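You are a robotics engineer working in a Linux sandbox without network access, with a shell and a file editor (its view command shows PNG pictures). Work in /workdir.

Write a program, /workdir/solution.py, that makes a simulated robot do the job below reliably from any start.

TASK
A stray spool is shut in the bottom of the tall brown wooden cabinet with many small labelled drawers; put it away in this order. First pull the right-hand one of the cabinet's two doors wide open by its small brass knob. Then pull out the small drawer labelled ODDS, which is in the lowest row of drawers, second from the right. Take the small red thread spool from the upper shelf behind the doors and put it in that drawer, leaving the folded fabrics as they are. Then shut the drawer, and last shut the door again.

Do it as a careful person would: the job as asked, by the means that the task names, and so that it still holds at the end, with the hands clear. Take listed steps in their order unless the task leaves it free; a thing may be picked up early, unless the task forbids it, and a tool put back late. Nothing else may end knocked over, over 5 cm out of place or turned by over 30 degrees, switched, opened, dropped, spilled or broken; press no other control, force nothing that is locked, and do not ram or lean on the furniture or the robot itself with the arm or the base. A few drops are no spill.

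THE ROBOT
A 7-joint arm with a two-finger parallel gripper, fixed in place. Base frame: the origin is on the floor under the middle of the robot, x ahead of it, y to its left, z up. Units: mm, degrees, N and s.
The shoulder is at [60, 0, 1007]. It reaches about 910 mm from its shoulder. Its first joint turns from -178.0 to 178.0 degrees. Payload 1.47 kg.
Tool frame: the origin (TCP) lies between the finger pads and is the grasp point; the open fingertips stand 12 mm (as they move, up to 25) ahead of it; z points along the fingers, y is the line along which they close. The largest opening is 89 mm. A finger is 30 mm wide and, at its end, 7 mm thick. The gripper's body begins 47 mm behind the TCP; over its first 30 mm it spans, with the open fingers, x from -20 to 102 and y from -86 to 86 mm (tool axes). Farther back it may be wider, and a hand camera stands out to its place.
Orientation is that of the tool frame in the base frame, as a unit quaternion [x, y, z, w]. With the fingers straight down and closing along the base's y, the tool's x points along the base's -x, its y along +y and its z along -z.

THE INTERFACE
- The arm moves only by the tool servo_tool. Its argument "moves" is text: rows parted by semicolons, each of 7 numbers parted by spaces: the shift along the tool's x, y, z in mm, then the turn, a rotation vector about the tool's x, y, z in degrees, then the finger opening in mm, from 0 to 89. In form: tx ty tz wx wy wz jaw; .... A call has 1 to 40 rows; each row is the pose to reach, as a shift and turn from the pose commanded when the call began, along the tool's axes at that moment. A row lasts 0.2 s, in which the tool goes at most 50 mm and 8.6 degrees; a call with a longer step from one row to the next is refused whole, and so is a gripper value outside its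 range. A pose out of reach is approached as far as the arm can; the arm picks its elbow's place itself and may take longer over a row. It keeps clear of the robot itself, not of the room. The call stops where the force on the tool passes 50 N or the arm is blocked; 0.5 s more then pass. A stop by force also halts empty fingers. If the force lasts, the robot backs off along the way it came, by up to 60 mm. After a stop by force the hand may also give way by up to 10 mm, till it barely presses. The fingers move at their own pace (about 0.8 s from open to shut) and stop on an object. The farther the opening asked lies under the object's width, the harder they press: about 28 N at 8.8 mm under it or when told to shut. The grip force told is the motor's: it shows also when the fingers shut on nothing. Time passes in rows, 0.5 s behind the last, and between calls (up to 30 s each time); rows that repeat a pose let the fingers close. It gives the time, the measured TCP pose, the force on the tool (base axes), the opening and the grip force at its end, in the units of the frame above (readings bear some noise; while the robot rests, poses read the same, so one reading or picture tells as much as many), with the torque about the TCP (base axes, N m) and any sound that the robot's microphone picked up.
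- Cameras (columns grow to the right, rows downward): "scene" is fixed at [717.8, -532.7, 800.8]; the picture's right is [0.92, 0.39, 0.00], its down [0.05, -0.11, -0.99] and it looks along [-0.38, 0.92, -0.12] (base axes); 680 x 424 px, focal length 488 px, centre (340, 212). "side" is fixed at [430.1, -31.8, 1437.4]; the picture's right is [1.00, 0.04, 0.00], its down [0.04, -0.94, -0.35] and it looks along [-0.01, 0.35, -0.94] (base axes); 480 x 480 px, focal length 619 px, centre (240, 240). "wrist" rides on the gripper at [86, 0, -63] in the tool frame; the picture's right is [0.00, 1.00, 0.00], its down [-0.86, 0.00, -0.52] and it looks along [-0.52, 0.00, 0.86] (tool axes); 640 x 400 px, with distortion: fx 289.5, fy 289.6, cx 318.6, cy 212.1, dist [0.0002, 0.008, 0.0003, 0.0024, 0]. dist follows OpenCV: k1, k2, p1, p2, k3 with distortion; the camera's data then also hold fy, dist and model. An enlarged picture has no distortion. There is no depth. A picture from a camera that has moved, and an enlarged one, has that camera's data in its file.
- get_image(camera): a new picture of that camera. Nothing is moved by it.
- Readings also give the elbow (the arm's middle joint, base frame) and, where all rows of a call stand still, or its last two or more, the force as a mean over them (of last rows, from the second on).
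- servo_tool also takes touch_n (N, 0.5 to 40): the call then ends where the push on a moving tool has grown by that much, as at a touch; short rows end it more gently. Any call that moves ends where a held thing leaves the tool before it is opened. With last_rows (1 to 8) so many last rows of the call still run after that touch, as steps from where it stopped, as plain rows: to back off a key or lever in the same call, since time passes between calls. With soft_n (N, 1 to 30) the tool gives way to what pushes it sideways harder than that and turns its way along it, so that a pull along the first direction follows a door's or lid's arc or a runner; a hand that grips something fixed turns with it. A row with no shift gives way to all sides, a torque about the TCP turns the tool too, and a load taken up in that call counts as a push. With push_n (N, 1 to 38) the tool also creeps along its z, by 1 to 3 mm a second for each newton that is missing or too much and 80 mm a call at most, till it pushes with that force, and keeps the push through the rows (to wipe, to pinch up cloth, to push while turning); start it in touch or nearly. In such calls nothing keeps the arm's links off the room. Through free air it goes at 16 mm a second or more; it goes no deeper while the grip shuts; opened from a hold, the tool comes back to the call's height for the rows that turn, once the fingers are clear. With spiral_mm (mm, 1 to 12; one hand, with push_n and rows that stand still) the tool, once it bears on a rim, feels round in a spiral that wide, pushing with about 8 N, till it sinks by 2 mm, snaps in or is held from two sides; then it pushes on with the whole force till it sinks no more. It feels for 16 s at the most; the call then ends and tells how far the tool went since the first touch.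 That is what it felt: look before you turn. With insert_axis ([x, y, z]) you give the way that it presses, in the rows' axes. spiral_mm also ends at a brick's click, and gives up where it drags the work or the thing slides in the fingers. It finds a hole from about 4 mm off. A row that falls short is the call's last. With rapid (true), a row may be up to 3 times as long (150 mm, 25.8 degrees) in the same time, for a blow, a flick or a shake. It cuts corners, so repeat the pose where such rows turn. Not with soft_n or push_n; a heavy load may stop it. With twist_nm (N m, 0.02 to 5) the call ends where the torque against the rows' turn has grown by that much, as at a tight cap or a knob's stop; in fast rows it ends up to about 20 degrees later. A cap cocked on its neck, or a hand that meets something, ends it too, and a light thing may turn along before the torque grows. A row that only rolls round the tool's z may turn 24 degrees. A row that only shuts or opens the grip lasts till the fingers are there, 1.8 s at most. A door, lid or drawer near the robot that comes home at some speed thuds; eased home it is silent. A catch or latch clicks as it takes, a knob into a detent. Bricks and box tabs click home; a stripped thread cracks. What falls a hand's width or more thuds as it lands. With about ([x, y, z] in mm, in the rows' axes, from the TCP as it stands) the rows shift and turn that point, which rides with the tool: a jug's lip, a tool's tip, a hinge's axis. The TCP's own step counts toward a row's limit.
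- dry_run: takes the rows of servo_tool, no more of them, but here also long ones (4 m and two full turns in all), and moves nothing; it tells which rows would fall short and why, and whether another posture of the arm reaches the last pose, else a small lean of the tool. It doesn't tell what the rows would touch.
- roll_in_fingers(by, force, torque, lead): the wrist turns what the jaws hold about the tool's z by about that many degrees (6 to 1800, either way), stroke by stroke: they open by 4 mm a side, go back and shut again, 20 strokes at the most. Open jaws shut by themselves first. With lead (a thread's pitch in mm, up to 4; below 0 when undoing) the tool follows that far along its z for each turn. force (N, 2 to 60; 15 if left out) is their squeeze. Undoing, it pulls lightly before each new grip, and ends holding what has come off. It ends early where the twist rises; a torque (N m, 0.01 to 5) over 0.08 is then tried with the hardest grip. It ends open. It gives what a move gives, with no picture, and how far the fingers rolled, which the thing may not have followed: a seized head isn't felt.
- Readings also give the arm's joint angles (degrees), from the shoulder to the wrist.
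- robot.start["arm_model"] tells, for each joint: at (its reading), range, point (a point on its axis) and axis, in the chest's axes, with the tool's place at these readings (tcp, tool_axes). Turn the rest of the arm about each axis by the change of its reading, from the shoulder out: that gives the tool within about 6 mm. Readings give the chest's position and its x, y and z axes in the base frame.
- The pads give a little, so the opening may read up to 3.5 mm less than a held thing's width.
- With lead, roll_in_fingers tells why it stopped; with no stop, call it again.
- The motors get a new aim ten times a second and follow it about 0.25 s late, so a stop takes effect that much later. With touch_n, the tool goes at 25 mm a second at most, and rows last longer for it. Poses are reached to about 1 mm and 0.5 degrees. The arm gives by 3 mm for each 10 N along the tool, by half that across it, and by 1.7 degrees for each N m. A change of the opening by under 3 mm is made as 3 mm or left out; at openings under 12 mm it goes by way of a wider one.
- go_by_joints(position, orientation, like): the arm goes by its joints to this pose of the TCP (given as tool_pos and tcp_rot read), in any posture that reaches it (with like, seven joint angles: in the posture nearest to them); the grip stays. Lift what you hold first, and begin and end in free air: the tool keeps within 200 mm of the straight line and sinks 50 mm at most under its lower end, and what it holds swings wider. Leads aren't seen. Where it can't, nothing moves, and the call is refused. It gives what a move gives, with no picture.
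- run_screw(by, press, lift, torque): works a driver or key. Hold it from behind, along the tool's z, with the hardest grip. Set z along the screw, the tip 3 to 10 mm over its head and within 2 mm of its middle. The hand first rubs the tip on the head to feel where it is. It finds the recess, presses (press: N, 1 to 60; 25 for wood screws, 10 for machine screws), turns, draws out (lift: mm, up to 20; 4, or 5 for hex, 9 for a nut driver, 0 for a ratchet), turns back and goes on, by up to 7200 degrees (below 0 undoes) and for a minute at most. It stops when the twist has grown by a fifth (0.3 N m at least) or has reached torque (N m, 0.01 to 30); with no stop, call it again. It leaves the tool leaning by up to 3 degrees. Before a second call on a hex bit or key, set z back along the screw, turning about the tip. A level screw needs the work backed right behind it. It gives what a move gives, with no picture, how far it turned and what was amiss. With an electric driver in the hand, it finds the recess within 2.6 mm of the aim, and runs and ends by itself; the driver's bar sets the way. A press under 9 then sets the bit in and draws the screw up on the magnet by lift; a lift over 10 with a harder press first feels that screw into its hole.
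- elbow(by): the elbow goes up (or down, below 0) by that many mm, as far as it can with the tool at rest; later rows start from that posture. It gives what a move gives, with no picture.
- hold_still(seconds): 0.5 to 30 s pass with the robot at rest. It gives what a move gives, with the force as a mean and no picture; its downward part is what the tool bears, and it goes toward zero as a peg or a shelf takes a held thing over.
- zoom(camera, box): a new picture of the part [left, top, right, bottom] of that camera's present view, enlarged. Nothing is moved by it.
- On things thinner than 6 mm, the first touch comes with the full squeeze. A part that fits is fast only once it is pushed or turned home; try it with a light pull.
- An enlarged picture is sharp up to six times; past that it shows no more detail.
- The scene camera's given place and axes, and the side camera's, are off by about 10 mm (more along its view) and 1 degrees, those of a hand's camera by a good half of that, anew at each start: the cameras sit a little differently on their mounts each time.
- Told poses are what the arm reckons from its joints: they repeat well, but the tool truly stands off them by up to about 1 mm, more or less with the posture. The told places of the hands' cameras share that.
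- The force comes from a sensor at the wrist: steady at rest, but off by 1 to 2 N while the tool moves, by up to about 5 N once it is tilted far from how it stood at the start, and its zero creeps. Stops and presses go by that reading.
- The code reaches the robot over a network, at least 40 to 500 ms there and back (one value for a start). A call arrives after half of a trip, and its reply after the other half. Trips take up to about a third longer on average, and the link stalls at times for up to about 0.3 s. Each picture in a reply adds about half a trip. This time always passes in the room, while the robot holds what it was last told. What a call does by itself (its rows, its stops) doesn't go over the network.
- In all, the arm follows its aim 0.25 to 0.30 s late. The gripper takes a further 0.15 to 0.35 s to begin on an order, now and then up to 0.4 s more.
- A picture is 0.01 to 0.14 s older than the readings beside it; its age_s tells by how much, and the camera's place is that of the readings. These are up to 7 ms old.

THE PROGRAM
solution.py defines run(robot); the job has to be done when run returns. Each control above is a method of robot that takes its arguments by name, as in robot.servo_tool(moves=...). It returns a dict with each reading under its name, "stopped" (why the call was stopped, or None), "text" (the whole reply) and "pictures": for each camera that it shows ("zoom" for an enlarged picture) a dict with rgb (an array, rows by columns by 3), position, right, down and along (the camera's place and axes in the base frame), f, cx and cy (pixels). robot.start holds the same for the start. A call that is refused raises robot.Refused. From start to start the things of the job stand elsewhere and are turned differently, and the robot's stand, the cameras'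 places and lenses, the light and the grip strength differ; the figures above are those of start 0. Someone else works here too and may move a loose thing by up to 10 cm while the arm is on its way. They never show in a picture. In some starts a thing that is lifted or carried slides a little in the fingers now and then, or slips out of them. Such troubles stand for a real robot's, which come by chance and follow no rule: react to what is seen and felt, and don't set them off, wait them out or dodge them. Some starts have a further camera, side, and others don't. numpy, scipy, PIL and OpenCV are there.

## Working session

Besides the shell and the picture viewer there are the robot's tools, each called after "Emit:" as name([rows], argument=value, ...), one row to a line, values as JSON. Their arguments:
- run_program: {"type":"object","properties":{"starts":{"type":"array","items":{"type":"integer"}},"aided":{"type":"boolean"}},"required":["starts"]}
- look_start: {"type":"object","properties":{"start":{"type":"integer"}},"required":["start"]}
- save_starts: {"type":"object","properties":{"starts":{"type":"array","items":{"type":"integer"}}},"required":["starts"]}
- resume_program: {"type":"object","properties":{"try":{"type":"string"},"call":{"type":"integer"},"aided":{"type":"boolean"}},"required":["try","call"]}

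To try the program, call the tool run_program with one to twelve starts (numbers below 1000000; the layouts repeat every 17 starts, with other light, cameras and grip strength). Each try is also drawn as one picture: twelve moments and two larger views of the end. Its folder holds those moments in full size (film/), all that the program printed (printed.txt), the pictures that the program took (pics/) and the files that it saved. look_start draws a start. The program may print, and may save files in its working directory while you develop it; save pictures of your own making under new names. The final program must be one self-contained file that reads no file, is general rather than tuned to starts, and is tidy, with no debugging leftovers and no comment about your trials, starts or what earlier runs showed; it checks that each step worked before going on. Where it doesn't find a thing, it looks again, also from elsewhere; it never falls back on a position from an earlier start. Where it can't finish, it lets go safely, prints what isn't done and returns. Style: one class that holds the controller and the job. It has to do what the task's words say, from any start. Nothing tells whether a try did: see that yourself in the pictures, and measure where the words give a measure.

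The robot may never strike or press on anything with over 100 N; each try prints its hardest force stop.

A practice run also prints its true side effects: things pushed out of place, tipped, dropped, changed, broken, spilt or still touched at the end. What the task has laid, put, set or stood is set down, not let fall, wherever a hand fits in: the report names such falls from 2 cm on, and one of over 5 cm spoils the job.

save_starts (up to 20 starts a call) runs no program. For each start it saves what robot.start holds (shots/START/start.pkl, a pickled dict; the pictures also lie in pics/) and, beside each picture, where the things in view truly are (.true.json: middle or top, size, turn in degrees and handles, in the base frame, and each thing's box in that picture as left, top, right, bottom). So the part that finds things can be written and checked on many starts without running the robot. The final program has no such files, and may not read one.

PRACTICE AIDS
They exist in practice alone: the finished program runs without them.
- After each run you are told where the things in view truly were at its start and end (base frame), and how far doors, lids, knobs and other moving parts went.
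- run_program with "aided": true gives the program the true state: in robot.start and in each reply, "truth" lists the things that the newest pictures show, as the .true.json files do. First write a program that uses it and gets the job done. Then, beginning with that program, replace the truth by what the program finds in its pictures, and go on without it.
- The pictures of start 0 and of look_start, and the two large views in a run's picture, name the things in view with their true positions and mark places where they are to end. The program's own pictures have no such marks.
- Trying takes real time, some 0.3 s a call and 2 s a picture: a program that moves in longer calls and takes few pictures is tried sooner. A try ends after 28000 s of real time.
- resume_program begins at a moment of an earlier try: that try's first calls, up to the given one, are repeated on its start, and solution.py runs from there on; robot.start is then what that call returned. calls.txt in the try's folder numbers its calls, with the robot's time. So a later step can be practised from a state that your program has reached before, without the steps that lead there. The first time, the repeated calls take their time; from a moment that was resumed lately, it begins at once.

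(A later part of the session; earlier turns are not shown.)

Emit:
run_program(starts=[100,101,102,103,104,105,106,107,108,109,110,111])

```text
start 100: the program ran to its end; ended at 225 s after 144 calls; force stops 0; side effects: none; picture: runs/019_start100/film.png
truly, at the start (base frame, mm): button cabinet right door middle [547.0, 406.0, 381.0], turned to 0.0 degrees (shut 0.0, open 100.0); odds drawer middle [576.0, 477.0, 728.0], slid to 0.0 (shut 0.0, open 144.0); purple large button drawer middle [406.0, 647.0, 983.0], slid to 0.0 (shut 0.0, open 144.0); grey large button drawer middle [406.0, 647.0, 898.0], slid to 0.0 (shut 0.0, open 144.0); blue large button drawer middle [321.0, 731.0, 983.0], slid to 0.0 (shut 0.0, open 144.0); white large button drawer middle [321.0, 731.0, 898.0], slid to 0.0 (shut 0.0, open 144.0); brown large button drawer middle [491.0, 562.0, 983.0], slid to 0.0 (shut 0.0, open 144.0); black large button drawer middle [491.0, 562.0, 898.0], slid to 0.0 (shut 0.0, open 144.0); blanks drawer middle [406.0, 647.0, 813.0], slid to 0.0 (shut 0.0, open 144.0); yellow large button drawer middle [491.0, 562.0, 1068.0], slid to 0.0 (shut 0.0, open 144.0); bobbins drawer middle [321.0, 731.0, 813.0], slid to 0.0 (shut 0.0, open 144.0); chalk drawer middle [491.0, 562.0, 813.0], slid to 0.0 (shut 0.0, open 144.0); spools drawer middle [406.0, 647.0, 728.0], slid to 0.0 (shut 0.0, open 144.0); beige large button drawer middle [576.0, 477.0, 983.0], slid to 0.0 (shut 0.0, open 144.0); floss drawer middle [321.0, 731.0, 728.0], slid to 0.0 (shut 0.0, open 144.0); thimbles drawer middle [576.0, 477.0, 898.0], slid to 0.0 (shut 0.0, open 144.0)
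truly, at the end (base frame, mm): button cabinet right door middle [547.0, 406.0, 381.0], turned to 0.0 degrees (shut 0.0, open 100.0); odds drawer middle [576.0, 477.0, 728.0], slid to 0.0 (shut 0.0, open 144.0); chalk drawer middle [491.0, 562.0, 813.0], slid to 0.0 (shut 0.0, open 144.0); black large button drawer middle [491.0, 562.0, 898.0], slid to 0.0 (shut 0.0, open 144.0); tapes drawer middle [576.0, 477.0, 813.0], slid to 0.0 (shut 0.0, open 144.0); thimbles drawer middle [576.0, 477.0, 898.0], slid to 0.0 (shut 0.0, open 144.0); spares drawer middle [491.0, 562.0, 728.0], slid to 0.0 (shut 0.0, open 144.0); brown large button drawer middle [491.0, 562.0, 983.0], slid to 0.0 (shut 0.0, open 144.0); blanks drawer middle [406.0, 647.0, 813.0], slid to 0.0 (shut 0.0, open 144.0); grey large button drawer middle [406.0, 647.0, 898.0], slid to 0.0 (shut 0.0, open 144.0); beige large button drawer middle [576.0, 477.0, 983.0], slid to 0.0 (shut 0.0, open 144.0); spools drawer middle [406.0, 647.0, 728.0], slid to 0.0 (shut 0.0, open 144.0); purple large button drawer middle [406.0, 647.0, 983.0], slid to 0.0 (shut 0.0, open 144.0); yellow large button drawer middle [491.0, 562.0, 1068.0], slid to 0.0 (shut 0.0, open 144.0); tabs drawer middle [660.0, 392.0, 813.0], slid to 0.0 (shut 0.0, open 144.0); snaps drawer middle [660.0, 392.0, 898.0], slid to 0.0 (shut 0.0, open 144.0)
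truly, parts that move: button cabinet right door turns from 0 (shut) to 100 (open) degrees: 0 at the start, 0 to 95.5 on the way, 0 at the end; odds drawer slides from 0 (shut) to 144 (open) mm: 0 at the start, 0 to 137.6 on the way, 0 at the end; purple large button drawer slides from 0 (shut) to 144 (open) mm: 0 at the start, 0 to 0 on the way, 0 at the end; grey large button drawer slides from 0 (shut) to 144 (open) mm: 0 at the start, 0 to 0 on the way, 0 at the end; blue large button drawer slides from 0 (shut) to 144 (open) mm: 0 at the start, 0 to 0 on the way, 0 at the end; white large button drawer slides from 0 (shut) to 144 (open) mm: 0 at the start, 0 to 0 on the way, 0 at the end; brown large button drawer slides from 0 (shut) to 144 (open) mm: 0 at the start, 0 to 0 on the way, 0 at the end; black large button drawer slides from 0 (shut) to 144 (open) mm: 0 at the start, 0 to 0 on the way, 0 at the end
The spool is in the drawer ODDS; the drawer and the door are shut.

start 101: the program ran to its end; ended at 225 s after 149 calls; force stops 0; side effects: none; picture: runs/019_start101/film.png
truly, at the start (base frame, mm): button cabinet right door middle [618.0, 335.0, 381.0], turned to 0.0 degrees (shut 0.0, open 100.0); odds drawer middle [646.0, 406.0, 728.0], slid to 0.0 (shut 0.0, open 144.0); thimbles drawer middle [646.0, 406.0, 898.0], slid to 0.0 (shut 0.0, open 144.0); beige large button drawer middle [646.0, 406.0, 983.0], slid to 0.0 (shut 0.0, open 144.0); black large button drawer middle [562.0, 491.0, 898.0], slid to 0.0 (shut 0.0, open 144.0); tapes drawer middle [646.0, 406.0, 813.0], slid to 0.0 (shut 0.0, open 144.0); brown large button drawer middle [562.0, 491.0, 983.0], slid to 0.0 (shut 0.0, open 144.0); chalk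 drawer middle [562.0, 491.0, 813.0], slid to 0.0 (shut 0.0, open 144.0); snaps drawer middle [731.0, 321.0, 898.0], slid to 0.0 (shut 0.0, open 144.0); green large button drawer middle [646.0, 406.0, 1068.0], slid to 0.0 (shut 0.0, open 144.0); cream large button drawer middle [731.0, 321.0, 983.0], slid to 0.0 (shut 0.0, open 144.0); tabs drawer middle [731.0, 321.0, 813.0], slid to 0.0 (shut 0.0, open 144.0); spares drawer middle [562.0, 491.0, 728.0], slid to 0.0 (shut 0.0, open 144.0); grey large button drawer middle [477.0, 576.0, 898.0], slid to 0.0 (shut 0.0, open 144.0); purple large button drawer middle [477.0, 576.0, 983.0], slid to 0.0 (shut 0.0, open 144.0); blanks drawer middle [477.0, 576.0, 813.0], slid to 0.0 (shut 0.0, open 144.0)
truly, at the end (base frame, mm): button cabinet right door middle [618.0, 335.0, 381.0], turned to -0.0 degrees (shut 0.0, open 100.0); odds drawer middle [646.0, 406.0, 728.0], slid to 0.0 (shut 0.0, open 144.0); chalk drawer middle [562.0, 491.0, 813.0], slid to 0.0 (shut 0.0, open 144.0); black large button drawer middle [562.0, 491.0, 898.0], slid to 0.0 (shut 0.0, open 144.0); tapes drawer middle [646.0, 406.0, 813.0], slid to 0.0 (shut 0.0, open 144.0); thimbles drawer middle [646.0, 406.0, 898.0], slid to 0.0 (shut 0.0, open 144.0); spares drawer middle [562.0, 491.0, 728.0], slid to 0.0 (shut 0.0, open 144.0); brown large button drawer middle [562.0, 491.0, 983.0], slid to 0.0 (shut 0.0, open 144.0); blanks drawer middle [477.0, 576.0, 813.0], slid to 0.0 (shut 0.0, open 144.0); grey large button drawer middle [477.0, 576.0, 898.0], slid to 0.0 (shut 0.0, open 144.0); beige large button drawer middle [646.0, 406.0, 983.0], slid to 0.0 (shut 0.0, open 144.0); spools drawer middle [477.0, 576.0, 728.0], slid to 0.0 (shut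 0.0, open 144.0); purple large button drawer middle [477.0, 576.0, 983.0], slid to 0.0 (shut 0.0, open 144.0); tabs drawer middle [731.0, 321.0, 813.0], slid to 0.0 (shut 0.0, open 144.0); snaps drawer middle [731.0, 321.0, 898.0], slid to 0.0 (shut 0.0, open 144.0); green large button drawer middle [646.0, 406.0, 1068.0], slid to 0.0 (shut 0.0, open 144.0)
truly, parts that move: button cabinet right door turns from 0 (shut) to 100 (open) degrees: 0 at the start, 0 to 96.5 on the way, -0 at the end; odds drawer slides from 0 (shut) to 144 (open) mm: 0 at the start, 0 to 138.2 on the way, 0 at the end; thimbles drawer slides from 0 (shut) to 144 (open) mm: 0 at the start, 0 to 0 on the way, 0 at the end; beige large button drawer slides from 0 (shut) to 144 (open) mm: 0 at the start, 0 to 0 on the way, 0 at the end; black large button drawer slides from 0 (shut) to 144 (open) mm: 0 at the start, 0 to 0 on the way, 0 at the end; tapes drawer slides from 0 (shut) to 144 (open) mm: 0 at the start, 0 to 0 on the way, 0 at the end; brown large button drawer slides from 0 (shut) to 144 (open) mm: 0 at the start, 0 to 0 on the way, 0 at the end; chalk drawer slides from 0 (shut) to 144 (open) mm: 0 at the start, 0 to 0 on the way, 0 at the end
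The spool is in the drawer ODDS; the drawer and the door are shut.

start 102: the program ran to its end; ended at 218 s after 149 calls; force stops 0; side effects: none; picture: runs/019_start102/film.png
truly, at the start (base frame, mm): button cabinet right door middle [618.0, 335.0, 381.0], turned to 0.0 degrees (shut 0.0, open 100.0); odds drawer middle [646.0, 406.0, 728.0], slid to 0.0 (shut 0.0, open 144.0); brown large button drawer middle [561.0, 491.0, 983.0], slid to 0.0 (shut 0.0, open 144.0); black large button drawer middle [561.0, 491.0, 898.0], slid to 0.0 (shut 0.0, open 144.0); beige large button drawer middle [646.0, 406.0, 983.0], slid to 0.0 (shut 0.0, open 144.0); thimbles drawer middle [646.0, 406.0, 898.0], slid to 0.0 (shut 0.0, open 144.0); yellow large button drawer middle [561.0, 491.0, 1068.0], slid to 0.0 (shut 0.0, open 144.0); chalk drawer middle [561.0, 491.0, 813.0], slid to 0.0 (shut 0.0, open 144.0); purple large button drawer middle [476.0, 576.0, 983.0], slid to 0.0 (shut 0.0, open 144.0); grey large button drawer middle [476.0, 576.0, 898.0], slid to 0.0 (shut 0.0, open 144.0); green large button drawer middle [646.0, 406.0, 1068.0], slid to 0.0 (shut 0.0, open 144.0); tapes drawer middle [646.0, 406.0, 813.0], slid to 0.0 (shut 0.0, open 144.0); orange large button drawer middle [476.0, 576.0, 1068.0], slid to 0.0 (shut 0.0, open 144.0); blanks drawer middle [476.0, 576.0, 813.0], slid to 0.0 (shut 0.0, open 144.0); spares drawer middle [561.0, 491.0, 728.0], slid to 0.0 (shut 0.0, open 144.0); cream large button drawer middle [731.0, 321.0, 983.0], slid to 0.0 (shut 0.0, open 144.0)
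truly, at the end (base frame, mm): button cabinet right door middle [618.0, 335.0, 381.0], turned to 0.0 degrees (shut 0.0, open 100.0); odds drawer middle [646.0, 406.0, 728.0], slid to -0.0 (shut 0.0, open 144.0); chalk drawer middle [561.0, 491.0, 813.0], slid to 0.0 (shut 0.0, open 144.0); black large button drawer middle [561.0, 491.0, 898.0], slid to 0.0 (shut 0.0, open 144.0); tapes drawer middle [646.0, 406.0, 813.0], slid to 0.0 (shut 0.0, open 144.0); thimbles drawer middle [646.0, 406.0, 898.0], slid to 0.0 (shut 0.0, open 144.0); spares drawer middle [561.0, 491.0, 728.0], slid to 0.0 (shut 0.0, open 144.0); brown large button drawer middle [561.0, 491.0, 983.0], slid to 0.0 (shut 0.0, open 144.0); blanks drawer middle [476.0, 576.0, 813.0], slid to 0.0 (shut 0.0, open 144.0); grey large button drawer middle [476.0, 576.0, 898.0], slid to 0.0 (shut 0.0, open 144.0); beige large button drawer middle [646.0, 406.0, 983.0], slid to 0.0 (shut 0.0, open 144.0); spools drawer middle [476.0, 576.0, 728.0], slid to 0.0 (shut 0.0, open 144.0); purple large button drawer middle [476.0, 576.0, 983.0], slid to 0.0 (shut 0.0, open 144.0); yellow large button drawer middle [561.0, 491.0, 1068.0], slid to 0.0 (shut 0.0, open 144.0); tabs drawer middle [731.0, 321.0, 813.0], slid to 0.0 (shut 0.0, open 144.0); snaps drawer middle [731.0, 321.0, 898.0], slid to 0.0 (shut 0.0, open 144.0)
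truly, parts that move: button cabinet right door turns from 0 (shut) to 100 (open) degrees: 0 at the start, 0 to 96.3 on the way, 0 at the end; odds drawer slides from 0 (shut) to 144 (open) mm: 0 at the start, 0 to 139 on the way, -0 at the end; brown large button drawer slides from 0 (shut) to 144 (open) mm: 0 at the start, 0 to 0 on the way, 0 at the end; black large button drawer slides from 0 (shut) to 144 (open) mm: 0 at the start, 0 to 0 on the way, 0 at the end; beige large button drawer slides from 0 (shut) to 144 (open) mm: 0 at the start, 0 to 0 on the way, 0 at the end; thimbles drawer slides from 0 (shut) to 144 (open) mm: 0 at the start, 0 to 0 on the way, 0 at the end; yellow large button drawer slides from 0 (shut) to 144 (open) mm: 0 at the start, 0 to 0 on the way, 0 at the end; chalk drawer slides from 0 (shut) to 144 (open) mm: 0 at the start, 0 to 0 on the way, 0 at the end
The spool is in the drawer ODDS; the drawer and the door are shut.

start 103: the program ran to its end; ended at 223 s after 147 calls; force stops 0; side effects: none; picture: runs/019_start103/film.png
truly, at the start (base frame, mm): button cabinet right door middle [618.0, 335.0, 381.0], turned to 0.0 degrees (shut 0.0, open 100.0); odds drawer middle [646.0, 406.0, 728.0], slid to 0.0 (shut 0.0, open 144.0); purple large button drawer middle [476.0, 576.0, 983.0], slid to 0.0 (shut 0.0, open 144.0); grey large button drawer middle [476.0, 576.0, 898.0], slid to 0.0 (shut 0.0, open 144.0); orange large button drawer middle [476.0, 576.0, 1068.0], slid to 0.0 (shut 0.0, open 144.0); brown large button drawer middle [561.0, 491.0, 983.0], slid to 0.0 (shut 0.0, open 144.0); black large button drawer middle [561.0, 491.0, 898.0], slid to 0.0 (shut 0.0, open 144.0); blue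 large button drawer middle [392.0, 661.0, 983.0], slid to 0.0 (shut 0.0, open 144.0); white large button drawer middle [392.0, 661.0, 898.0], slid to 0.0 (shut 0.0, open 144.0); yellow large button drawer middle [561.0, 491.0, 1068.0], slid to 0.0 (shut 0.0, open 144.0); blanks drawer middle [476.0, 576.0, 813.0], slid to 0.0 (shut 0.0, open 144.0); pink large button drawer middle [392.0, 661.0, 1068.0], slid to 0.0 (shut 0.0, open 144.0); chalk drawer middle [561.0, 491.0, 813.0], slid to 0.0 (shut 0.0, open 144.0); bobbins drawer middle [392.0, 661.0, 813.0], slid to 0.0 (shut 0.0, open 144.0); beige large button drawer middle [646.0, 406.0, 983.0], slid to 0.0 (shut 0.0, open 144.0); spools drawer middle [476.0, 576.0, 728.0], slid to 0.0 (shut 0.0, open 144.0)
truly, at the end (base frame, mm): button cabinet right door middle [618.0, 335.0, 381.0], turned to 0.0 degrees (shut 0.0, open 100.0); odds drawer middle [646.0, 406.0, 728.0], slid to -0.0 (shut 0.0, open 144.0); chalk drawer middle [561.0, 491.0, 813.0], slid to 0.0 (shut 0.0, open 144.0); black large button drawer middle [561.0, 491.0, 898.0], slid to 0.0 (shut 0.0, open 144.0); tapes drawer middle [646.0, 406.0, 813.0], slid to 0.0 (shut 0.0, open 144.0); thimbles drawer middle [646.0, 406.0, 898.0], slid to 0.0 (shut 0.0, open 144.0); spares drawer middle [561.0, 491.0, 728.0], slid to 0.0 (shut 0.0, open 144.0); brown large button drawer middle [561.0, 491.0, 983.0], slid to 0.0 (shut 0.0, open 144.0); blanks drawer middle [476.0, 576.0, 813.0], slid to 0.0 (shut 0.0, open 144.0); grey large button drawer middle [476.0, 576.0, 898.0], slid to 0.0 (shut 0.0, open 144.0); beige large button drawer middle [646.0, 406.0, 983.0], slid to 0.0 (shut 0.0, open 144.0); spools drawer middle [476.0, 576.0, 728.0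], slid to 0.0 (shut 0.0, open 144.0); purple large button drawer middle [476.0, 576.0, 983.0], slid to 0.0 (shut 0.0, open 144.0); yellow large button drawer middle [561.0, 491.0, 1068.0], slid to 0.0 (shut 0.0, open 144.0); tabs drawer middle [731.0, 321.0, 813.0], slid to 0.0 (shut 0.0, open 144.0); snaps drawer middle [731.0, 321.0, 898.0], slid to 0.0 (shut 0.0, open 144.0)
truly, parts that move: button cabinet right door turns from 0 (shut) to 100 (open) degrees: 0 at the start, 0 to 95.9 on the way, 0 at the end; odds drawer slides from 0 (shut) to 144 (open) mm: 0 at the start, 0 to 138.5 on the way, -0 at the end; purple large button drawer slides from 0 (shut) to 144 (open) mm: 0 at the start, 0 to 0 on the way, 0 at the end; grey large button drawer slides from 0 (shut) to 144 (open) mm: 0 at the start, 0 to 0 on the way, 0 at the end; orange large button drawer slides from 0 (shut) to 144 (open) mm: 0 at the start, 0 to 0 on the way, 0 at the end; brown large button drawer slides from 0 (shut) to 144 (open) mm: 0 at the start, 0 to 0 on the way, 0 at the end; black large button drawer slides from 0 (shut) to 144 (open) mm: 0 at the start, 0 to 0 on the way, 0 at the end; blue large button drawer slides from 0 (shut) to 144 (open) mm: 0 at the start, 0 to 0 on the way, 0 at the end
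The spool is in the drawer ODDS; the drawer and the door are shut.

start 104: the program ran to its end; ended at 311 s after 181 calls; force stops 0; side effects: none; picture: runs/019_start104/film.png
truly, at the start (base frame, mm): button cabinet right door middle [300.0, -583.0, 381.0], turned to 0.0 degrees (shut 0.0, open 100.0); odds drawer middle [371.0, -611.0, 728.0], slid to 0.0 (shut 0.0, open 144.0); black large button drawer middle [456.0, -526.0, 898.0], slid to 0.0 (shut 0.0, open 144.0); thimbles drawer middle [371.0, -611.0, 898.0], slid to 0.0 (shut 0.0, open 144.0); brown large button drawer middle [456.0, -526.0, 983.0], slid to 0.0 (shut 0.0, open 144.0); beige large button drawer middle [371.0, -611.0, 983.0], slid to 0.0 (shut 0.0, open 144.0); chalk drawer middle [456.0, -526.0, 813.0], slid to 0.0 (shut 0.0, open 144.0); tapes drawer middle [371.0, -611.0, 813.0], slid to 0.0 (shut 0.0, open 144.0); yellow large button drawer middle [456.0, -526.0, 1068.0], slid to 0.0 (shut 0.0, open 144.0); green large button drawer middle [371.0, -611.0, 1068.0], slid to 0.0 (shut 0.0, open 144.0); grey large button drawer middle [540.0, -441.0, 898.0], slid to 0.0 (shut 0.0, open 144.0); purple large button drawer middle [540.0, -441.0, 983.0], slid to 0.0 (shut 0.0, open 144.0); snaps drawer middle [286.0, -696.0, 898.0], slid to 0.0 (shut 0.0, open 144.0); blanks drawer middle [540.0, -441.0, 813.0], slid to 0.0 (shut 0.0, open 144.0); spares drawer middle [456.0, -526.0, 728.0], slid to 0.0 (shut 0.0, open 144.0); cream large button drawer middle [286.0, -696.0, 983.0], slid to 0.0 (shut 0.0, open 144.0)
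truly, at the end (base frame, mm): button cabinet right door middle [300.0, -583.0, 381.0], turned to 0.0 degrees (shut 0.0, open 100.0); odds drawer middle [371.0, -611.0, 728.0], slid to 0.0 (shut 0.0, open 144.0); chalk drawer middle [456.0, -526.0, 813.0], slid to 0.0 (shut 0.0, open 144.0); black large button drawer middle [456.0, -526.0, 898.0], slid to 0.0 (shut 0.0, open 144.0); tapes drawer middle [371.0, -611.0, 813.0], slid to 0.0 (shut 0.0, open 144.0); thimbles drawer middle [371.0, -611.0, 898.0], slid to 0.0 (shut 0.0, open 144.0); spares drawer middle [456.0, -526.0, 728.0], slid to 0.0 (shut 0.0, open 144.0); brown large button drawer middle [456.0, -526.0, 983.0], slid to 0.0 (shut 0.0, open 144.0); blanks drawer middle [540.0, -441.0, 813.0], slid to 0.0 (shut 0.0, open 144.0); grey large button drawer middle [540.0, -441.0, 898.0], slid to 0.0 (shut 0.0, open 144.0); beige large button drawer middle [371.0, -611.0, 983.0], slid to 0.0 (shut 0.0, open 144.0); spools drawer middle [540.0, -441.0, 728.0], slid to 0.0 (shut 0.0, open 144.0); purple large button drawer middle [540.0, -441.0, 983.0], slid to 0.0 (shut 0.0, open 144.0); yellow large button drawer middle [456.0, -526.0, 1068.0], slid to 0.0 (shut 0.0, open 144.0); tabs drawer middle [286.0, -696.0, 813.0], slid to 0.0 (shut 0.0, open 144.0); snaps drawer middle [286.0, -696.0, 898.0], slid to 0.0 (shut 0.0, open 144.0)
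truly, parts that move: button cabinet right door turns from 0 (shut) to 100 (open) degrees: 0 at the start, 0 to 95.4 on the way, 0 at the end; odds drawer slides from 0 (shut) to 144 (open) mm: 0 at the start, 0 to 137.8 on the way, 0 at the end; black large button drawer slides from 0 (shut) to 144 (open) mm: 0 at the start, 0 to 0 on the way, 0 at the end; thimbles drawer slides from 0 (shut) to 144 (open) mm: 0 at the start, 0 to 0 on the way, 0 at the end; brown large button drawer slides from 0 (shut) to 144 (open) mm: 0 at the start, 0 to 0 on the way, 0 at the end; beige large button drawer slides from 0 (shut) to 144 (open) mm: 0 at the start, 0 to 0 on the way, 0 at the end; chalk drawer slides from 0 (shut) to 144 (open) mm: 0 at the start, 0 to 0 on the way, 0 at the end; tapes drawer slides from 0 (shut) to 144 (open) mm: 0 at the start, 0 to 0 on the way, 0 at the end
The spool is in the drawer ODDS; the drawer and the door are shut.

start 105: the program ran to its end; ended at 256 s after 160 calls; force stops 0; side effects: none; picture: runs/019_start105/film.png
truly, at the start (base frame, mm): button cabinet right door middle [618.0, 264.0, 381.0], turned to 0.0 degrees (shut 0.0, open 100.0); odds drawer middle [646.0, 335.0, 728.0], slid to 0.0 (shut 0.0, open 144.0); blue large button drawer middle [392.0, 590.0, 983.0], slid to 0.0 (shut 0.0, open 144.0); white large button drawer middle [392.0, 590.0, 898.0], slid to 0.0 (shut 0.0, open 144.0); pink large button drawer middle [392.0, 590.0, 1068.0], slid to 0.0 (shut 0.0, open 144.0); purple large button drawer middle [477.0, 505.0, 983.0], slid to 0.0 (shut 0.0, open 144.0); grey large button drawer middle [477.0, 505.0, 898.0], slid to 0.0 (shut 0.0, open 144.0); bobbins drawer middle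 [392.0, 590.0, 813.0], slid to 0.0 (shut 0.0, open 144.0); orange large button drawer middle [477.0, 505.0, 1068.0], slid to 0.0 (shut 0.0, open 144.0); blanks drawer middle [477.0, 505.0, 813.0], slid to 0.0 (shut 0.0, open 144.0); floss drawer middle [392.0, 590.0, 728.0], slid to 0.0 (shut 0.0, open 144.0); brown large button drawer middle [562.0, 420.0, 983.0], slid to 0.0 (shut 0.0, open 144.0); black large button drawer middle [562.0, 420.0, 898.0], slid to 0.0 (shut 0.0, open 144.0); yellow large button drawer middle [562.0, 420.0, 1068.0], slid to 0.0 (shut 0.0, open 144.0); spools drawer middle [477.0, 505.0, 728.0], slid to 0.0 (shut 0.0, open 144.0); chalk drawer middle [562.0, 420.0, 813.0], slid to 0.0 (shut 0.0, open 144.0)
truly, at the end (base frame, mm): button cabinet right door middle [618.0, 264.0, 381.0], turned to 0.0 degrees (shut 0.0, open 100.0); odds drawer middle [646.0, 335.0, 728.0], slid to 0.0 (shut 0.0, open 144.0); chalk drawer middle [562.0, 420.0, 813.0], slid to 0.0 (shut 0.0, open 144.0); black large button drawer middle [562.0, 420.0, 898.0], slid to 0.0 (shut 0.0, open 144.0); tapes drawer middle [646.0, 335.0, 813.0], slid to 0.0 (shut 0.0, open 144.0); thimbles drawer middle [646.0, 335.0, 898.0], slid to 0.0 (shut 0.0, open 144.0); spares drawer middle [562.0, 420.0, 728.0], slid to 0.0 (shut 0.0, open 144.0); brown large button drawer middle [562.0, 420.0, 983.0], slid to 0.0 (shut 0.0, open 144.0); blanks drawer middle [477.0, 505.0, 813.0], slid to 0.0 (shut 0.0, open 144.0); grey large button drawer middle [477.0, 505.0, 898.0], slid to 0.0 (shut 0.0, open 144.0); beige large button drawer middle [646.0, 335.0, 983.0], slid to 0.0 (shut 0.0, open 144.0); spools drawer middle [477.0, 505.0, 728.0], slid to 0.0 (shut 0.0, open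 144.0); purple large button drawer middle [477.0, 505.0, 983.0], slid to 0.0 (shut 0.0, open 144.0); yellow large button drawer middle [562.0, 420.0, 1068.0], slid to 0.0 (shut 0.0, open 144.0); tabs drawer middle [731.0, 250.0, 813.0], slid to 0.0 (shut 0.0, open 144.0); snaps drawer middle [731.0, 250.0, 898.0], slid to 0.0 (shut 0.0, open 144.0)
truly, parts that move: button cabinet right door turns from 0 (shut) to 100 (open) degrees: 0 at the start, 0 to 95.6 on the way, 0 at the end; odds drawer slides from 0 (shut) to 144 (open) mm: 0 at the start, 0 to 137.5 on the way, 0 at the end; blue large button drawer slides from 0 (shut) to 144 (open) mm: 0 at the start, 0 to 0 on the way, 0 at the end; white large button drawer slides from 0 (shut) to 144 (open) mm: 0 at the start, 0 to 0 on the way, 0 at the end; pink large button drawer slides from 0 (shut) to 144 (open) mm: 0 at the start, 0 to 0 on the way, 0 at the end; purple large button drawer slides from 0 (shut) to 144 (open) mm: 0 at the start, 0 to 0 on the way, 0 at the end; grey large button drawer slides from 0 (shut) to 144 (open) mm: 0 at the start, 0 to 0 on the way, 0 at the end; bobbins drawer slides from 0 (shut) to 144 (open) mm: 0 at the start, 0 to 0 on the way, 0 at the end
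The spool is in the drawer ODDS; the drawer and the door are shut.

start 106: the program ran to its end; ended at 236 s after 143 calls; force stops 0; side effects: none; picture: runs/019_start106/film.png
truly, at the start (base frame, mm): button cabinet right door middle [618.0, 335.0, 381.0], turned to 0.0 degrees (shut 0.0, open 100.0); odds drawer middle [646.0, 406.0, 728.0], slid to 0.0 (shut 0.0, open 144.0)
truly, at the end (base frame, mm): button cabinet right door middle [618.0, 335.0, 381.0], turned to 0.0 degrees (shut 0.0, open 100.0); odds drawer middle [646.0, 406.0, 728.0], slid to 0.0 (shut 0.0, open 144.0); chalk drawer middle [561.0, 491.0, 813.0], slid to 0.0 (shut 0.0, open 144.0); black large button drawer middle [561.0, 491.0, 898.0], slid to 0.0 (shut 0.0, open 144.0); tapes drawer middle [646.0, 406.0, 813.0], slid to 0.0 (shut 0.0, open 144.0); thimbles drawer middle [646.0, 406.0, 898.0], slid to 0.0 (shut 0.0, open 144.0); spares drawer middle [561.0, 491.0, 728.0], slid to 0.0 (shut 0.0, open 144.0); brown large button drawer middle [561.0, 491.0, 983.0], slid to 0.0 (shut 0.0, open 144.0); blanks drawer middle [476.0, 576.0, 813.0], slid to 0.0 (shut 0.0, open 144.0); grey large button drawer middle [476.0, 576.0, 898.0], slid to 0.0 (shut 0.0, open 144.0); beige large button drawer middle [646.0, 406.0, 983.0], slid to 0.0 (shut 0.0, open 144.0); spools drawer middle [476.0, 576.0, 728.0], slid to 0.0 (shut 0.0, open 144.0); purple large button drawer middle [476.0, 576.0, 983.0], slid to 0.0 (shut 0.0, open 144.0); yellow large button drawer middle [561.0, 491.0, 1068.0], slid to 0.0 (shut 0.0, open 144.0); tabs drawer middle [731.0, 321.0, 813.0], slid to 0.0 (shut 0.0, open 144.0); snaps drawer middle [731.0, 321.0, 898.0], slid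 to 0.0 (shut 0.0, open 144.0)
truly, parts that move: button cabinet right door turns from 0 (shut) to 100 (open) degrees: 0 at the start, 0 to 94.9 on the way, 0 at the end; odds drawer slides from 0 (shut) to 144 (open) mm: 0 at the start, 0 to 138.2 on the way, 0 at the end; cream large button drawer slides from 0 (shut) to 144 (open) mm: 0 at the start, 0 to 0 on the way, 0 at the end; teal large button drawer slides from 0 (shut) to 144 (open) mm: 0 at the start, 0 to 0 on the way, 0 at the end; snaps drawer slides from 0 (shut) to 144 (open) mm: 0 at the start, 0 to 0 on the way, 0 at the end; tabs drawer slides from 0 (shut) to 144 (open) mm: 0 at the start, 0 to 0 on the way, 0 at the end; beige large button drawer slides from 0 (shut) to 144 (open) mm: 0 at the start, 0 to 0 on the way, 0 at the end; green large button drawer slides from 0 (shut) to 144 (open) mm: 0 at the start, 0 to 0 on the way, 0 at the end
The spool is in the drawer ODDS; the drawer and the door are shut.

start 107: the program ran to its end; ended at 253 s after 173 calls; force stops 0; side effects: none; picture: runs/019_start107/film.png
truly, at the start (base frame, mm): button cabinet right door middle [653.0, 300.0, 381.0], turned to 0.0 degrees (shut 0.0, open 100.0); odds drawer middle [682.0, 371.0, 728.0], slid to 0.0 (shut 0.0, open 144.0); thimbles drawer middle [682.0, 371.0, 898.0], slid to 0.0 (shut 0.0, open 144.0); black large button drawer middle [597.0, 456.0, 898.0], slid to 0.0 (shut 0.0, open 144.0); beige large button drawer middle [682.0, 371.0, 983.0], slid to 0.0 (shut 0.0, open 144.0); brown large button drawer middle [597.0, 456.0, 983.0], slid to 0.0 (shut 0.0, open 144.0); tapes drawer middle [682.0, 371.0, 813.0], slid to 0.0 (shut 0.0, open 144.0); chalk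 drawer middle [597.0, 456.0, 813.0], slid to 0.0 (shut 0.0, open 144.0); green large button drawer middle [682.0, 371.0, 1068.0], slid to 0.0 (shut 0.0, open 144.0); yellow large button drawer middle [597.0, 456.0, 1068.0], slid to 0.0 (shut 0.0, open 144.0); snaps drawer middle [767.0, 286.0, 898.0], slid to 0.0 (shut 0.0, open 144.0); grey large button drawer middle [512.0, 541.0, 898.0], slid to 0.0 (shut 0.0, open 144.0); cream large button drawer middle [767.0, 286.0, 983.0], slid to 0.0 (shut 0.0, open 144.0); purple large button drawer middle [512.0, 541.0, 983.0], slid to 0.0 (shut 0.0, open 144.0); spares drawer middle [597.0, 456.0, 728.0], slid to 0.0 (shut 0.0, open 144.0); tabs drawer middle [767.0, 286.0, 813.0], slid to 0.0 (shut 0.0, open 144.0)
truly, at the end (base frame, mm): button cabinet right door middle [653.0, 300.0, 381.0], turned to 0.0 degrees (shut 0.0, open 100.0); odds drawer middle [682.0, 371.0, 728.0], slid to 0.0 (shut 0.0, open 144.0); chalk drawer middle [597.0, 456.0, 813.0], slid to 0.0 (shut 0.0, open 144.0); black large button drawer middle [597.0, 456.0, 898.0], slid to 0.0 (shut 0.0, open 144.0); tapes drawer middle [682.0, 371.0, 813.0], slid to 0.0 (shut 0.0, open 144.0); thimbles drawer middle [682.0, 371.0, 898.0], slid to 0.0 (shut 0.0, open 144.0); spares drawer middle [597.0, 456.0, 728.0], slid to 0.0 (shut 0.0, open 144.0); brown large button drawer middle [597.0, 456.0, 983.0], slid to 0.0 (shut 0.0, open 144.0); blanks drawer middle [512.0, 541.0, 813.0], slid to 0.0 (shut 0.0, open 144.0); grey large button drawer middle [512.0, 541.0, 898.0], slid to 0.0 (shut 0.0, open 144.0); beige large button drawer middle [682.0, 371.0, 983.0], slid to 0.0 (shut 0.0, open 144.0); spools drawer middle [512.0, 541.0, 728.0], slid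 to 0.0 (shut 0.0, open 144.0); purple large button drawer middle [512.0, 541.0, 983.0], slid to 0.0 (shut 0.0, open 144.0); yellow large button drawer middle [597.0, 456.0, 1068.0], slid to 0.0 (shut 0.0, open 144.0); tabs drawer middle [767.0, 286.0, 813.0], slid to 0.0 (shut 0.0, open 144.0); snaps drawer middle [767.0, 286.0, 898.0], slid to 0.0 (shut 0.0, open 144.0)
truly, parts that move: button cabinet right door turns from 0 (shut) to 100 (open) degrees: 0 at the start, 0 to 95.9 on the way, 0 at the end; odds drawer slides from 0 (shut) to 144 (open) mm: 0 at the start, 0 to 137.7 on the way, 0 at the end; thimbles drawer slides from 0 (shut) to 144 (open) mm: 0 at the start, 0 to 0 on the way, 0 at the end; black large button drawer slides from 0 (shut) to 144 (open) mm: 0 at the start, 0 to 0 on the way, 0 at the end; beige large button drawer slides from 0 (shut) to 144 (open) mm: 0 at the start, 0 to 0 on the way, 0 at the end; brown large button drawer slides from 0 (shut) to 144 (open) mm: 0 at the start, 0 to 0 on the way, 0 at the end; tapes drawer slides from 0 (shut) to 144 (open) mm: 0 at the start, 0 to 0 on the way, 0 at the end; chalk drawer slides from 0 (shut) to 144 (open) mm: 0 at the start, 0 to 0 on the way, 0 at the end
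The spool is in the drawer ODDS; the drawer and the door are shut.

start 108: the program ran to its end; ended at 235 s after 161 calls; force stops 0; side effects: none; picture: runs/019_start108/film.png
truly, at the start (base frame, mm): button cabinet right door middle [674.0, 100.0, 381.0], turned to 0.0 degrees (shut 0.0, open 100.0); odds drawer middle [744.0, 130.0, 728.0], slid to 0.0 (shut 0.0, open 144.0); thimbles drawer middle [744.0, 130.0, 898.0], slid to 0.0 (shut 0.0, open 144.0); snaps drawer middle [744.0, 10.0, 898.0], slid to 0.0 (shut 0.0, open 144.0); beige large button drawer middle [744.0, 130.0, 983.0], slid to 0.0 (shut 0.0, open 144.0); tapes drawer middle [744.0, 130.0, 813.0], slid to 0.0 (shut 0.0, open 144.0); cream large button drawer middle [744.0, 10.0, 983.0], slid to 0.0 (shut 0.0, open 144.0); tabs drawer middle [744.0, 10.0, 813.0], slid to 0.0 (shut 0.0, open 144.0); black large button drawer middle [744.0, 250.0, 898.0], slid to 0.0 (shut 0.0, open 144.0); green large button drawer middle [744.0, 130.0, 1068.0], slid to 0.0 (shut 0.0, open 144.0); brown large button drawer middle [744.0, 250.0, 983.0], slid to 0.0 (shut 0.0, open 144.0); teal large button drawer middle [744.0, 10.0, 1068.0], slid to 0.0 (shut 0.0, open 144.0); chalk drawer middle [744.0, 250.0, 813.0], slid to 0.0 (shut 0.0, open 144.0); mends drawer middle [744.0, 10.0, 728.0], slid to 0.0 (shut 0.0, open 144.0); yellow large button drawer middle [744.0, 250.0, 1068.0], slid to 0.0 (shut 0.0, open 144.0); spares drawer middle [744.0, 250.0, 728.0], slid to 0.0 (shut 0.0, open 144.0)
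truly, at the end (base frame, mm): button cabinet right door middle [674.0, 100.0, 381.0], turned to 0.0 degrees (shut 0.0, open 100.0); odds drawer middle [744.0, 130.0, 728.0], slid to 0.0 (shut 0.0, open 144.0); chalk drawer middle [744.0, 250.0, 813.0], slid to 0.0 (shut 0.0, open 144.0); black large button drawer middle [744.0, 250.0, 898.0], slid to 0.0 (shut 0.0, open 144.0); tapes drawer middle [744.0, 130.0, 813.0], slid to 0.0 (shut 0.0, open 144.0); thimbles drawer middle [744.0, 130.0, 898.0], slid to 0.0 (shut 0.0, open 144.0); spares drawer middle [744.0, 250.0, 728.0], slid to 0.0 (shut 0.0, open 144.0); brown large button drawer middle [744.0, 250.0, 983.0], slid to 0.0 (shut 0.0, open 144.0); blanks drawer middle [744.0, 370.0, 813.0], slid to 0.0 (shut 0.0, open 144.0); grey large button drawer middle [744.0, 370.0, 898.0], slid to 0.0 (shut 0.0, open 144.0); beige large button drawer middle [744.0, 130.0, 983.0], slid to 0.0 (shut 0.0, open 144.0); spools drawer middle [744.0, 370.0, 728.0], slid to 0.0 (shut 0.0, open 144.0); purple large button drawer middle [744.0, 370.0, 983.0], slid to 0.0 (shut 0.0, open 144.0); yellow large button drawer middle [744.0, 250.0, 1068.0], slid to 0.0 (shut 0.0, open 144.0); tabs drawer middle [744.0, 10.0, 813.0], slid to 0.0 (shut 0.0, open 144.0); snaps drawer middle [744.0, 10.0, 898.0], slid to 0.0 (shut 0.0, open 144.0)
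truly, parts that move: button cabinet right door turns from 0 (shut) to 100 (open) degrees: 0 at the start, 0 to 95.2 on the way, 0 at the end; odds drawer slides from 0 (shut) to 144 (open) mm: 0 at the start, 0 to 138.2 on the way, 0 at the end; thimbles drawer slides from 0 (shut) to 144 (open) mm: 0 at the start, 0 to 0 on the way, 0 at the end; snaps drawer slides from 0 (shut) to 144 (open) mm: 0 at the start, 0 to 0 on the way, 0 at the end; beige large button drawer slides from 0 (shut) to 144 (open) mm: 0 at the start, 0 to 0 on the way, 0 at the end; tapes drawer slides from 0 (shut) to 144 (open) mm: 0 at the start, 0 to 0 on the way, 0 at the end; cream large button drawer slides from 0 (shut) to 144 (open) mm: 0 at the start, 0 to 0 on the way, 0 at the end; tabs drawer slides from 0 (shut) to 144 (open) mm: 0 at the start, 0 to 0 on the way, 0 at the end
The spool is in the drawer ODDS; the drawer and the door are shut.

start 109: the program ran to its end; ended at 225 s after 158 calls; force stops 0; side effects: none; picture: runs/019_start109/film.png
truly, at the start (base frame, mm): button cabinet right door middle [583.0, 300.0, 381.0], turned to 0.0 degrees (shut 0.0, open 100.0); odds drawer middle [611.0, 371.0, 728.0], slid to 0.0 (shut 0.0, open 144.0); thimbles drawer middle [611.0, 371.0, 898.0], slid to 0.0 (shut 0.0, open 144.0); tapes drawer middle [611.0, 371.0, 813.0], slid to 0.0 (shut 0.0, open 144.0); snaps drawer middle [696.0, 286.0, 898.0], slid to 0.0 (shut 0.0, open 144.0); beige large button drawer middle [611.0, 371.0, 983.0], slid to 0.0 (shut 0.0, open 144.0); tabs drawer middle [696.0, 286.0, 813.0], slid to 0.0 (shut 0.0, open 144.0); black large button drawer middle [526.0, 456.0, 898.0], slid to 0.0 (shut 0.0, open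 144.0); chalk drawer middle [526.0, 456.0, 813.0], slid to 0.0 (shut 0.0, open 144.0); cream large button drawer middle [696.0, 286.0, 983.0], slid to 0.0 (shut 0.0, open 144.0); brown large button drawer middle [526.0, 456.0, 983.0], slid to 0.0 (shut 0.0, open 144.0); mends drawer middle [696.0, 286.0, 728.0], slid to 0.0 (shut 0.0, open 144.0); green large button drawer middle [611.0, 371.0, 1068.0], slid to 0.0 (shut 0.0, open 144.0); spares drawer middle [526.0, 456.0, 728.0], slid to 0.0 (shut 0.0, open 144.0); teal large button drawer middle [696.0, 286.0, 1068.0], slid to 0.0 (shut 0.0, open 144.0); yellow large button drawer middle [526.0, 456.0, 1068.0], slid to 0.0 (shut 0.0, open 144.0)
truly, at the end (base frame, mm): button cabinet right door middle [583.0, 300.0, 381.0], turned to 0.0 degrees (shut 0.0, open 100.0); odds drawer middle [611.0, 371.0, 728.0], slid to -0.0 (shut 0.0, open 144.0); chalk drawer middle [526.0, 456.0, 813.0], slid to 0.0 (shut 0.0, open 144.0); black large button drawer middle [526.0, 456.0, 898.0], slid to 0.0 (shut 0.0, open 144.0); tapes drawer middle [611.0, 371.0, 813.0], slid to 0.0 (shut 0.0, open 144.0); thimbles drawer middle [611.0, 371.0, 898.0], slid to 0.0 (shut 0.0, open 144.0); spares drawer middle [526.0, 456.0, 728.0], slid to 0.0 (shut 0.0, open 144.0); brown large button drawer middle [526.0, 456.0, 983.0], slid to 0.0 (shut 0.0, open 144.0); blanks drawer middle [441.0, 541.0, 813.0], slid to 0.0 (shut 0.0, open 144.0); grey large button drawer middle [441.0, 541.0, 898.0], slid to 0.0 (shut 0.0, open 144.0); beige large button drawer middle [611.0, 371.0, 983.0], slid to 0.0 (shut 0.0, open 144.0); spools drawer middle [441.0, 541.0, 728.0], slid to 0.0 (shut 0.0, open 144.0); purple large button drawer middle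 [441.0, 541.0, 983.0], slid to 0.0 (shut 0.0, open 144.0); yellow large button drawer middle [526.0, 456.0, 1068.0], slid to 0.0 (shut 0.0, open 144.0); tabs drawer middle [696.0, 286.0, 813.0], slid to 0.0 (shut 0.0, open 144.0); snaps drawer middle [696.0, 286.0, 898.0], slid to 0.0 (shut 0.0, open 144.0)
truly, parts that move: button cabinet right door turns from 0 (shut) to 100 (open) degrees: 0 at the start, 0 to 95.8 on the way, 0 at the end; odds drawer slides from 0 (shut) to 144 (open) mm: 0 at the start, 0 to 137.9 on the way, -0 at the end; thimbles drawer slides from 0 (shut) to 144 (open) mm: 0 at the start, 0 to 0 on the way, 0 at the end; tapes drawer slides from 0 (shut) to 144 (open) mm: 0 at the start, 0 to 0 on the way, 0 at the end; snaps drawer slides from 0 (shut) to 144 (open) mm: 0 at the start, 0 to 0 on the way, 0 at the end; beige large button drawer slides from 0 (shut) to 144 (open) mm: 0 at the start, 0 to 0 on the way, 0 at the end; tabs drawer slides from 0 (shut) to 144 (open) mm: 0 at the start, 0 to 0 on the way, 0 at the end; black large button drawer slides from 0 (shut) to 144 (open) mm: 0 at the start, 0 to 0 on the way, 0 at the end
The spool is in the drawer ODDS; the drawer and the door are shut.

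start 110: the program ran to its end; ended at 216 s after 144 calls; force stops 0; side effects: none; picture: runs/019_start110/film.png
truly, at the start (base frame, mm): button cabinet right door middle [547.0, 406.0, 381.0], turned to 0.0 degrees (shut 0.0, open 100.0); odds drawer middle [576.0, 477.0, 728.0], slid to 0.0 (shut 0.0, open 144.0); grey large button drawer middle [406.0, 647.0, 898.0], slid to 0.0 (shut 0.0, open 144.0); white large button drawer middle [321.0, 731.0, 898.0], slid to 0.0 (shut 0.0, open 144.0); blanks drawer middle [406.0, 647.0, 813.0], slid to 0.0 (shut 0.0, open 144.0); purple large button drawer middle [406.0, 647.0, 983.0], slid to 0.0 (shut 0.0, open 144.0); bobbins drawer middle [321.0, 731.0, 813.0], slid to 0.0 (shut 0.0, open 144.0); blue large button drawer middle [321.0, 731.0, 983.0], slid to 0.0 (shut 0.0, open 144.0); black large button drawer middle [491.0, 562.0, 898.0], slid to 0.0 (shut 0.0, open 144.0); spools drawer middle [406.0, 647.0, 728.0], slid to 0.0 (shut 0.0, open 144.0); floss drawer middle [321.0, 731.0, 728.0], slid to 0.0 (shut 0.0, open 144.0); orange large button drawer middle [406.0, 647.0, 1068.0], slid to 0.0 (shut 0.0, open 144.0); chalk drawer middle [491.0, 562.0, 813.0], slid to 0.0 (shut 0.0, open 144.0); brown large button drawer middle [491.0, 562.0, 983.0], slid to 0.0 (shut 0.0, open 144.0); pink large button drawer middle [321.0, 731.0, 1068.0], slid to 0.0 (shut 0.0, open 144.0)
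truly, at the end (base frame, mm): button cabinet right door middle [547.0, 406.0, 381.0], turned to -0.0 degrees (shut 0.0, open 100.0); odds drawer middle [576.0, 477.0, 728.0], slid to 0.0 (shut 0.0, open 144.0); chalk drawer middle [491.0, 562.0, 813.0], slid to 0.0 (shut 0.0, open 144.0); black large button drawer middle [491.0, 562.0, 898.0], slid to 0.0 (shut 0.0, open 144.0); tapes drawer middle [576.0, 477.0, 813.0], slid to 0.0 (shut 0.0, open 144.0); thimbles drawer middle [576.0, 477.0, 898.0], slid to 0.0 (shut 0.0, open 144.0); spares drawer middle [491.0, 562.0, 728.0], slid to 0.0 (shut 0.0, open 144.0); brown large button drawer middle [491.0, 562.0, 983.0], slid to 0.0 (shut 0.0, open 144.0); blanks drawer middle [406.0, 647.0, 813.0], slid to 0.0 (shut 0.0, open 144.0); grey large button drawer middle [406.0, 647.0, 898.0], slid to 0.0 (shut 0.0, open 144.0); beige large button drawer middle [576.0, 477.0, 983.0], slid to 0.0 (shut 0.0, open 144.0); spools drawer middle [406.0, 647.0, 728.0], slid to 0.0 (shut 0.0, open 144.0); purple large button drawer middle [406.0, 647.0, 983.0], slid to 0.0 (shut 0.0, open 144.0); yellow large button drawer middle [491.0, 562.0, 1068.0], slid to 0.0 (shut 0.0, open 144.0); tabs drawer middle [660.0, 392.0, 813.0], slid to 0.0 (shut 0.0, open 144.0); snaps drawer middle [660.0, 392.0, 898.0], slid to 0.0 (shut 0.0, open 144.0)
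truly, parts that move: button cabinet right door turns from 0 (shut) to 100 (open) degrees: 0 at the start, 0 to 96.1 on the way, -0 at the end; odds drawer slides from 0 (shut) to 144 (open) mm: 0 at the start, 0 to 138.2 on the way, 0 at the end; grey large button drawer slides from 0 (shut) to 144 (open) mm: 0 at the start, 0 to 0 on the way, 0 at the end; white large button drawer slides from 0 (shut) to 144 (open) mm: 0 at the start, 0 to 0 on the way, 0 at the end; blanks drawer slides from 0 (shut) to 144 (open) mm: 0 at the start, 0 to 0 on the way, 0 at the end; purple large button drawer slides from 0 (shut) to 144 (open) mm: 0 at the start, 0 to 0 on the way, 0 at the end; bobbins drawer slides from 0 (shut) to 144 (open) mm: 0 at the start, 0 to 0 on the way, 0 at the end; blue large button drawer slides from 0 (shut) to 144 (open) mm: 0 at the start, 0 to 0 on the way, 0 at the end
The spool is in the drawer ODDS; the drawer and the door are shut.

start 111: the program ran to its end; ended at 230 s after 141 calls; force stops 0; side effects: none; picture: runs/019_start111/film.png
truly, at the start (base frame, mm): button cabinet right door middle [674.0, 200.0, 381.0], turned to 0.0 degrees (shut 0.0, open 100.0); odds drawer middle [744.0, 230.0, 728.0], slid to 0.0 (shut 0.0, open 144.0); snaps drawer middle [744.0, 110.0, 898.0], slid to 0.0 (shut 0.0, open 144.0); cream large button drawer middle [744.0, 110.0, 983.0], slid to 0.0 (shut 0.0, open 144.0); thimbles drawer middle [744.0, 230.0, 898.0], slid to 0.0 (shut 0.0, open 144.0); tabs drawer middle [744.0, 110.0, 813.0], slid to 0.0 (shut 0.0, open 144.0); beige large button drawer middle [744.0, 230.0, 983.0], slid to 0.0 (shut 0.0, open 144.0); teal large button drawer middle [744.0, 110.0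, 1068.0], slid to 0.0 (shut 0.0, open 144.0); tapes drawer middle [744.0, 230.0, 813.0], slid to 0.0 (shut 0.0, open 144.0); green large button drawer middle [744.0, 230.0, 1068.0], slid to 0.0 (shut 0.0, open 144.0); mends drawer middle [744.0, 110.0, 728.0], slid to 0.0 (shut 0.0, open 144.0); black large button drawer middle [744.0, 350.0, 898.0], slid to 0.0 (shut 0.0, open 144.0); brown large button drawer middle [744.0, 350.0, 983.0], slid to 0.0 (shut 0.0, open 144.0); chalk drawer middle [744.0, 350.0, 813.0], slid to 0.0 (shut 0.0, open 144.0)
truly, at the end (base frame, mm): button cabinet right door middle [674.0, 200.0, 381.0], turned to 0.0 degrees (shut 0.0, open 100.0); odds drawer middle [744.0, 230.0, 728.0], slid to 0.0 (shut 0.0, open 144.0); chalk drawer middle [744.0, 350.0, 813.0], slid to 0.0 (shut 0.0, open 144.0); black large button drawer middle [744.0, 350.0, 898.0], slid to 0.0 (shut 0.0, open 144.0); tapes drawer middle [744.0, 230.0, 813.0], slid to 0.0 (shut 0.0, open 144.0); thimbles drawer middle [744.0, 230.0, 898.0], slid to 0.0 (shut 0.0, open 144.0); spares drawer middle [744.0, 350.0, 728.0], slid to 0.0 (shut 0.0, open 144.0); brown large button drawer middle [744.0, 350.0, 983.0], slid to 0.0 (shut 0.0, open 144.0); blanks drawer middle [744.0, 470.0, 813.0], slid to 0.0 (shut 0.0, open 144.0); grey large button drawer middle [744.0, 470.0, 898.0], slid to 0.0 (shut 0.0, open 144.0); beige large button drawer middle [744.0, 230.0, 983.0], slid to 0.0 (shut 0.0, open 144.0); spools drawer middle [744.0, 470.0, 728.0], slid to 0.0 (shut 0.0, open 144.0); purple large button drawer middle [744.0, 470.0, 983.0], slid to 0.0 (shut 0.0, open 144.0); tabs drawer middle [744.0, 110.0, 813.0], slid to 0.0 (shut 0.0, open 144.0); snaps drawer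 middle [744.0, 110.0, 898.0], slid to 0.0 (shut 0.0, open 144.0); green large button drawer middle [744.0, 230.0, 1068.0], slid to 0.0 (shut 0.0, open 144.0)
truly, parts that move: button cabinet right door turns from 0 (shut) to 100 (open) degrees: 0 at the start, 0 to 95.3 on the way, 0 at the end; odds drawer slides from 0 (shut) to 144 (open) mm: 0 at the start, 0 to 139 on the way, 0 at the end; snaps drawer slides from 0 (shut) to 144 (open) mm: 0 at the start, 0 to 0 on the way, 0 at the end; cream large button drawer slides from 0 (shut) to 144 (open) mm: 0 at the start, 0 to 0 on the way, 0 at the end; thimbles drawer slides from 0 (shut) to 144 (open) mm: 0 at the start, 0 to 0 on the way, 0 at the end; tabs drawer slides from 0 (shut) to 144 (open) mm: 0 at the start, 0 to 0 on the way, 0 at the end; beige large button drawer slides from 0 (shut) to 144 (open) mm: 0 at the start, 0 to 0 on the way, 0 at the end; teal large button drawer slides from 0 (shut) to 144 (open) mm: 0 at the start, 0 to 0 on the way, 0 at the end
The spool is in the drawer ODDS; the drawer and the door are shut.
```

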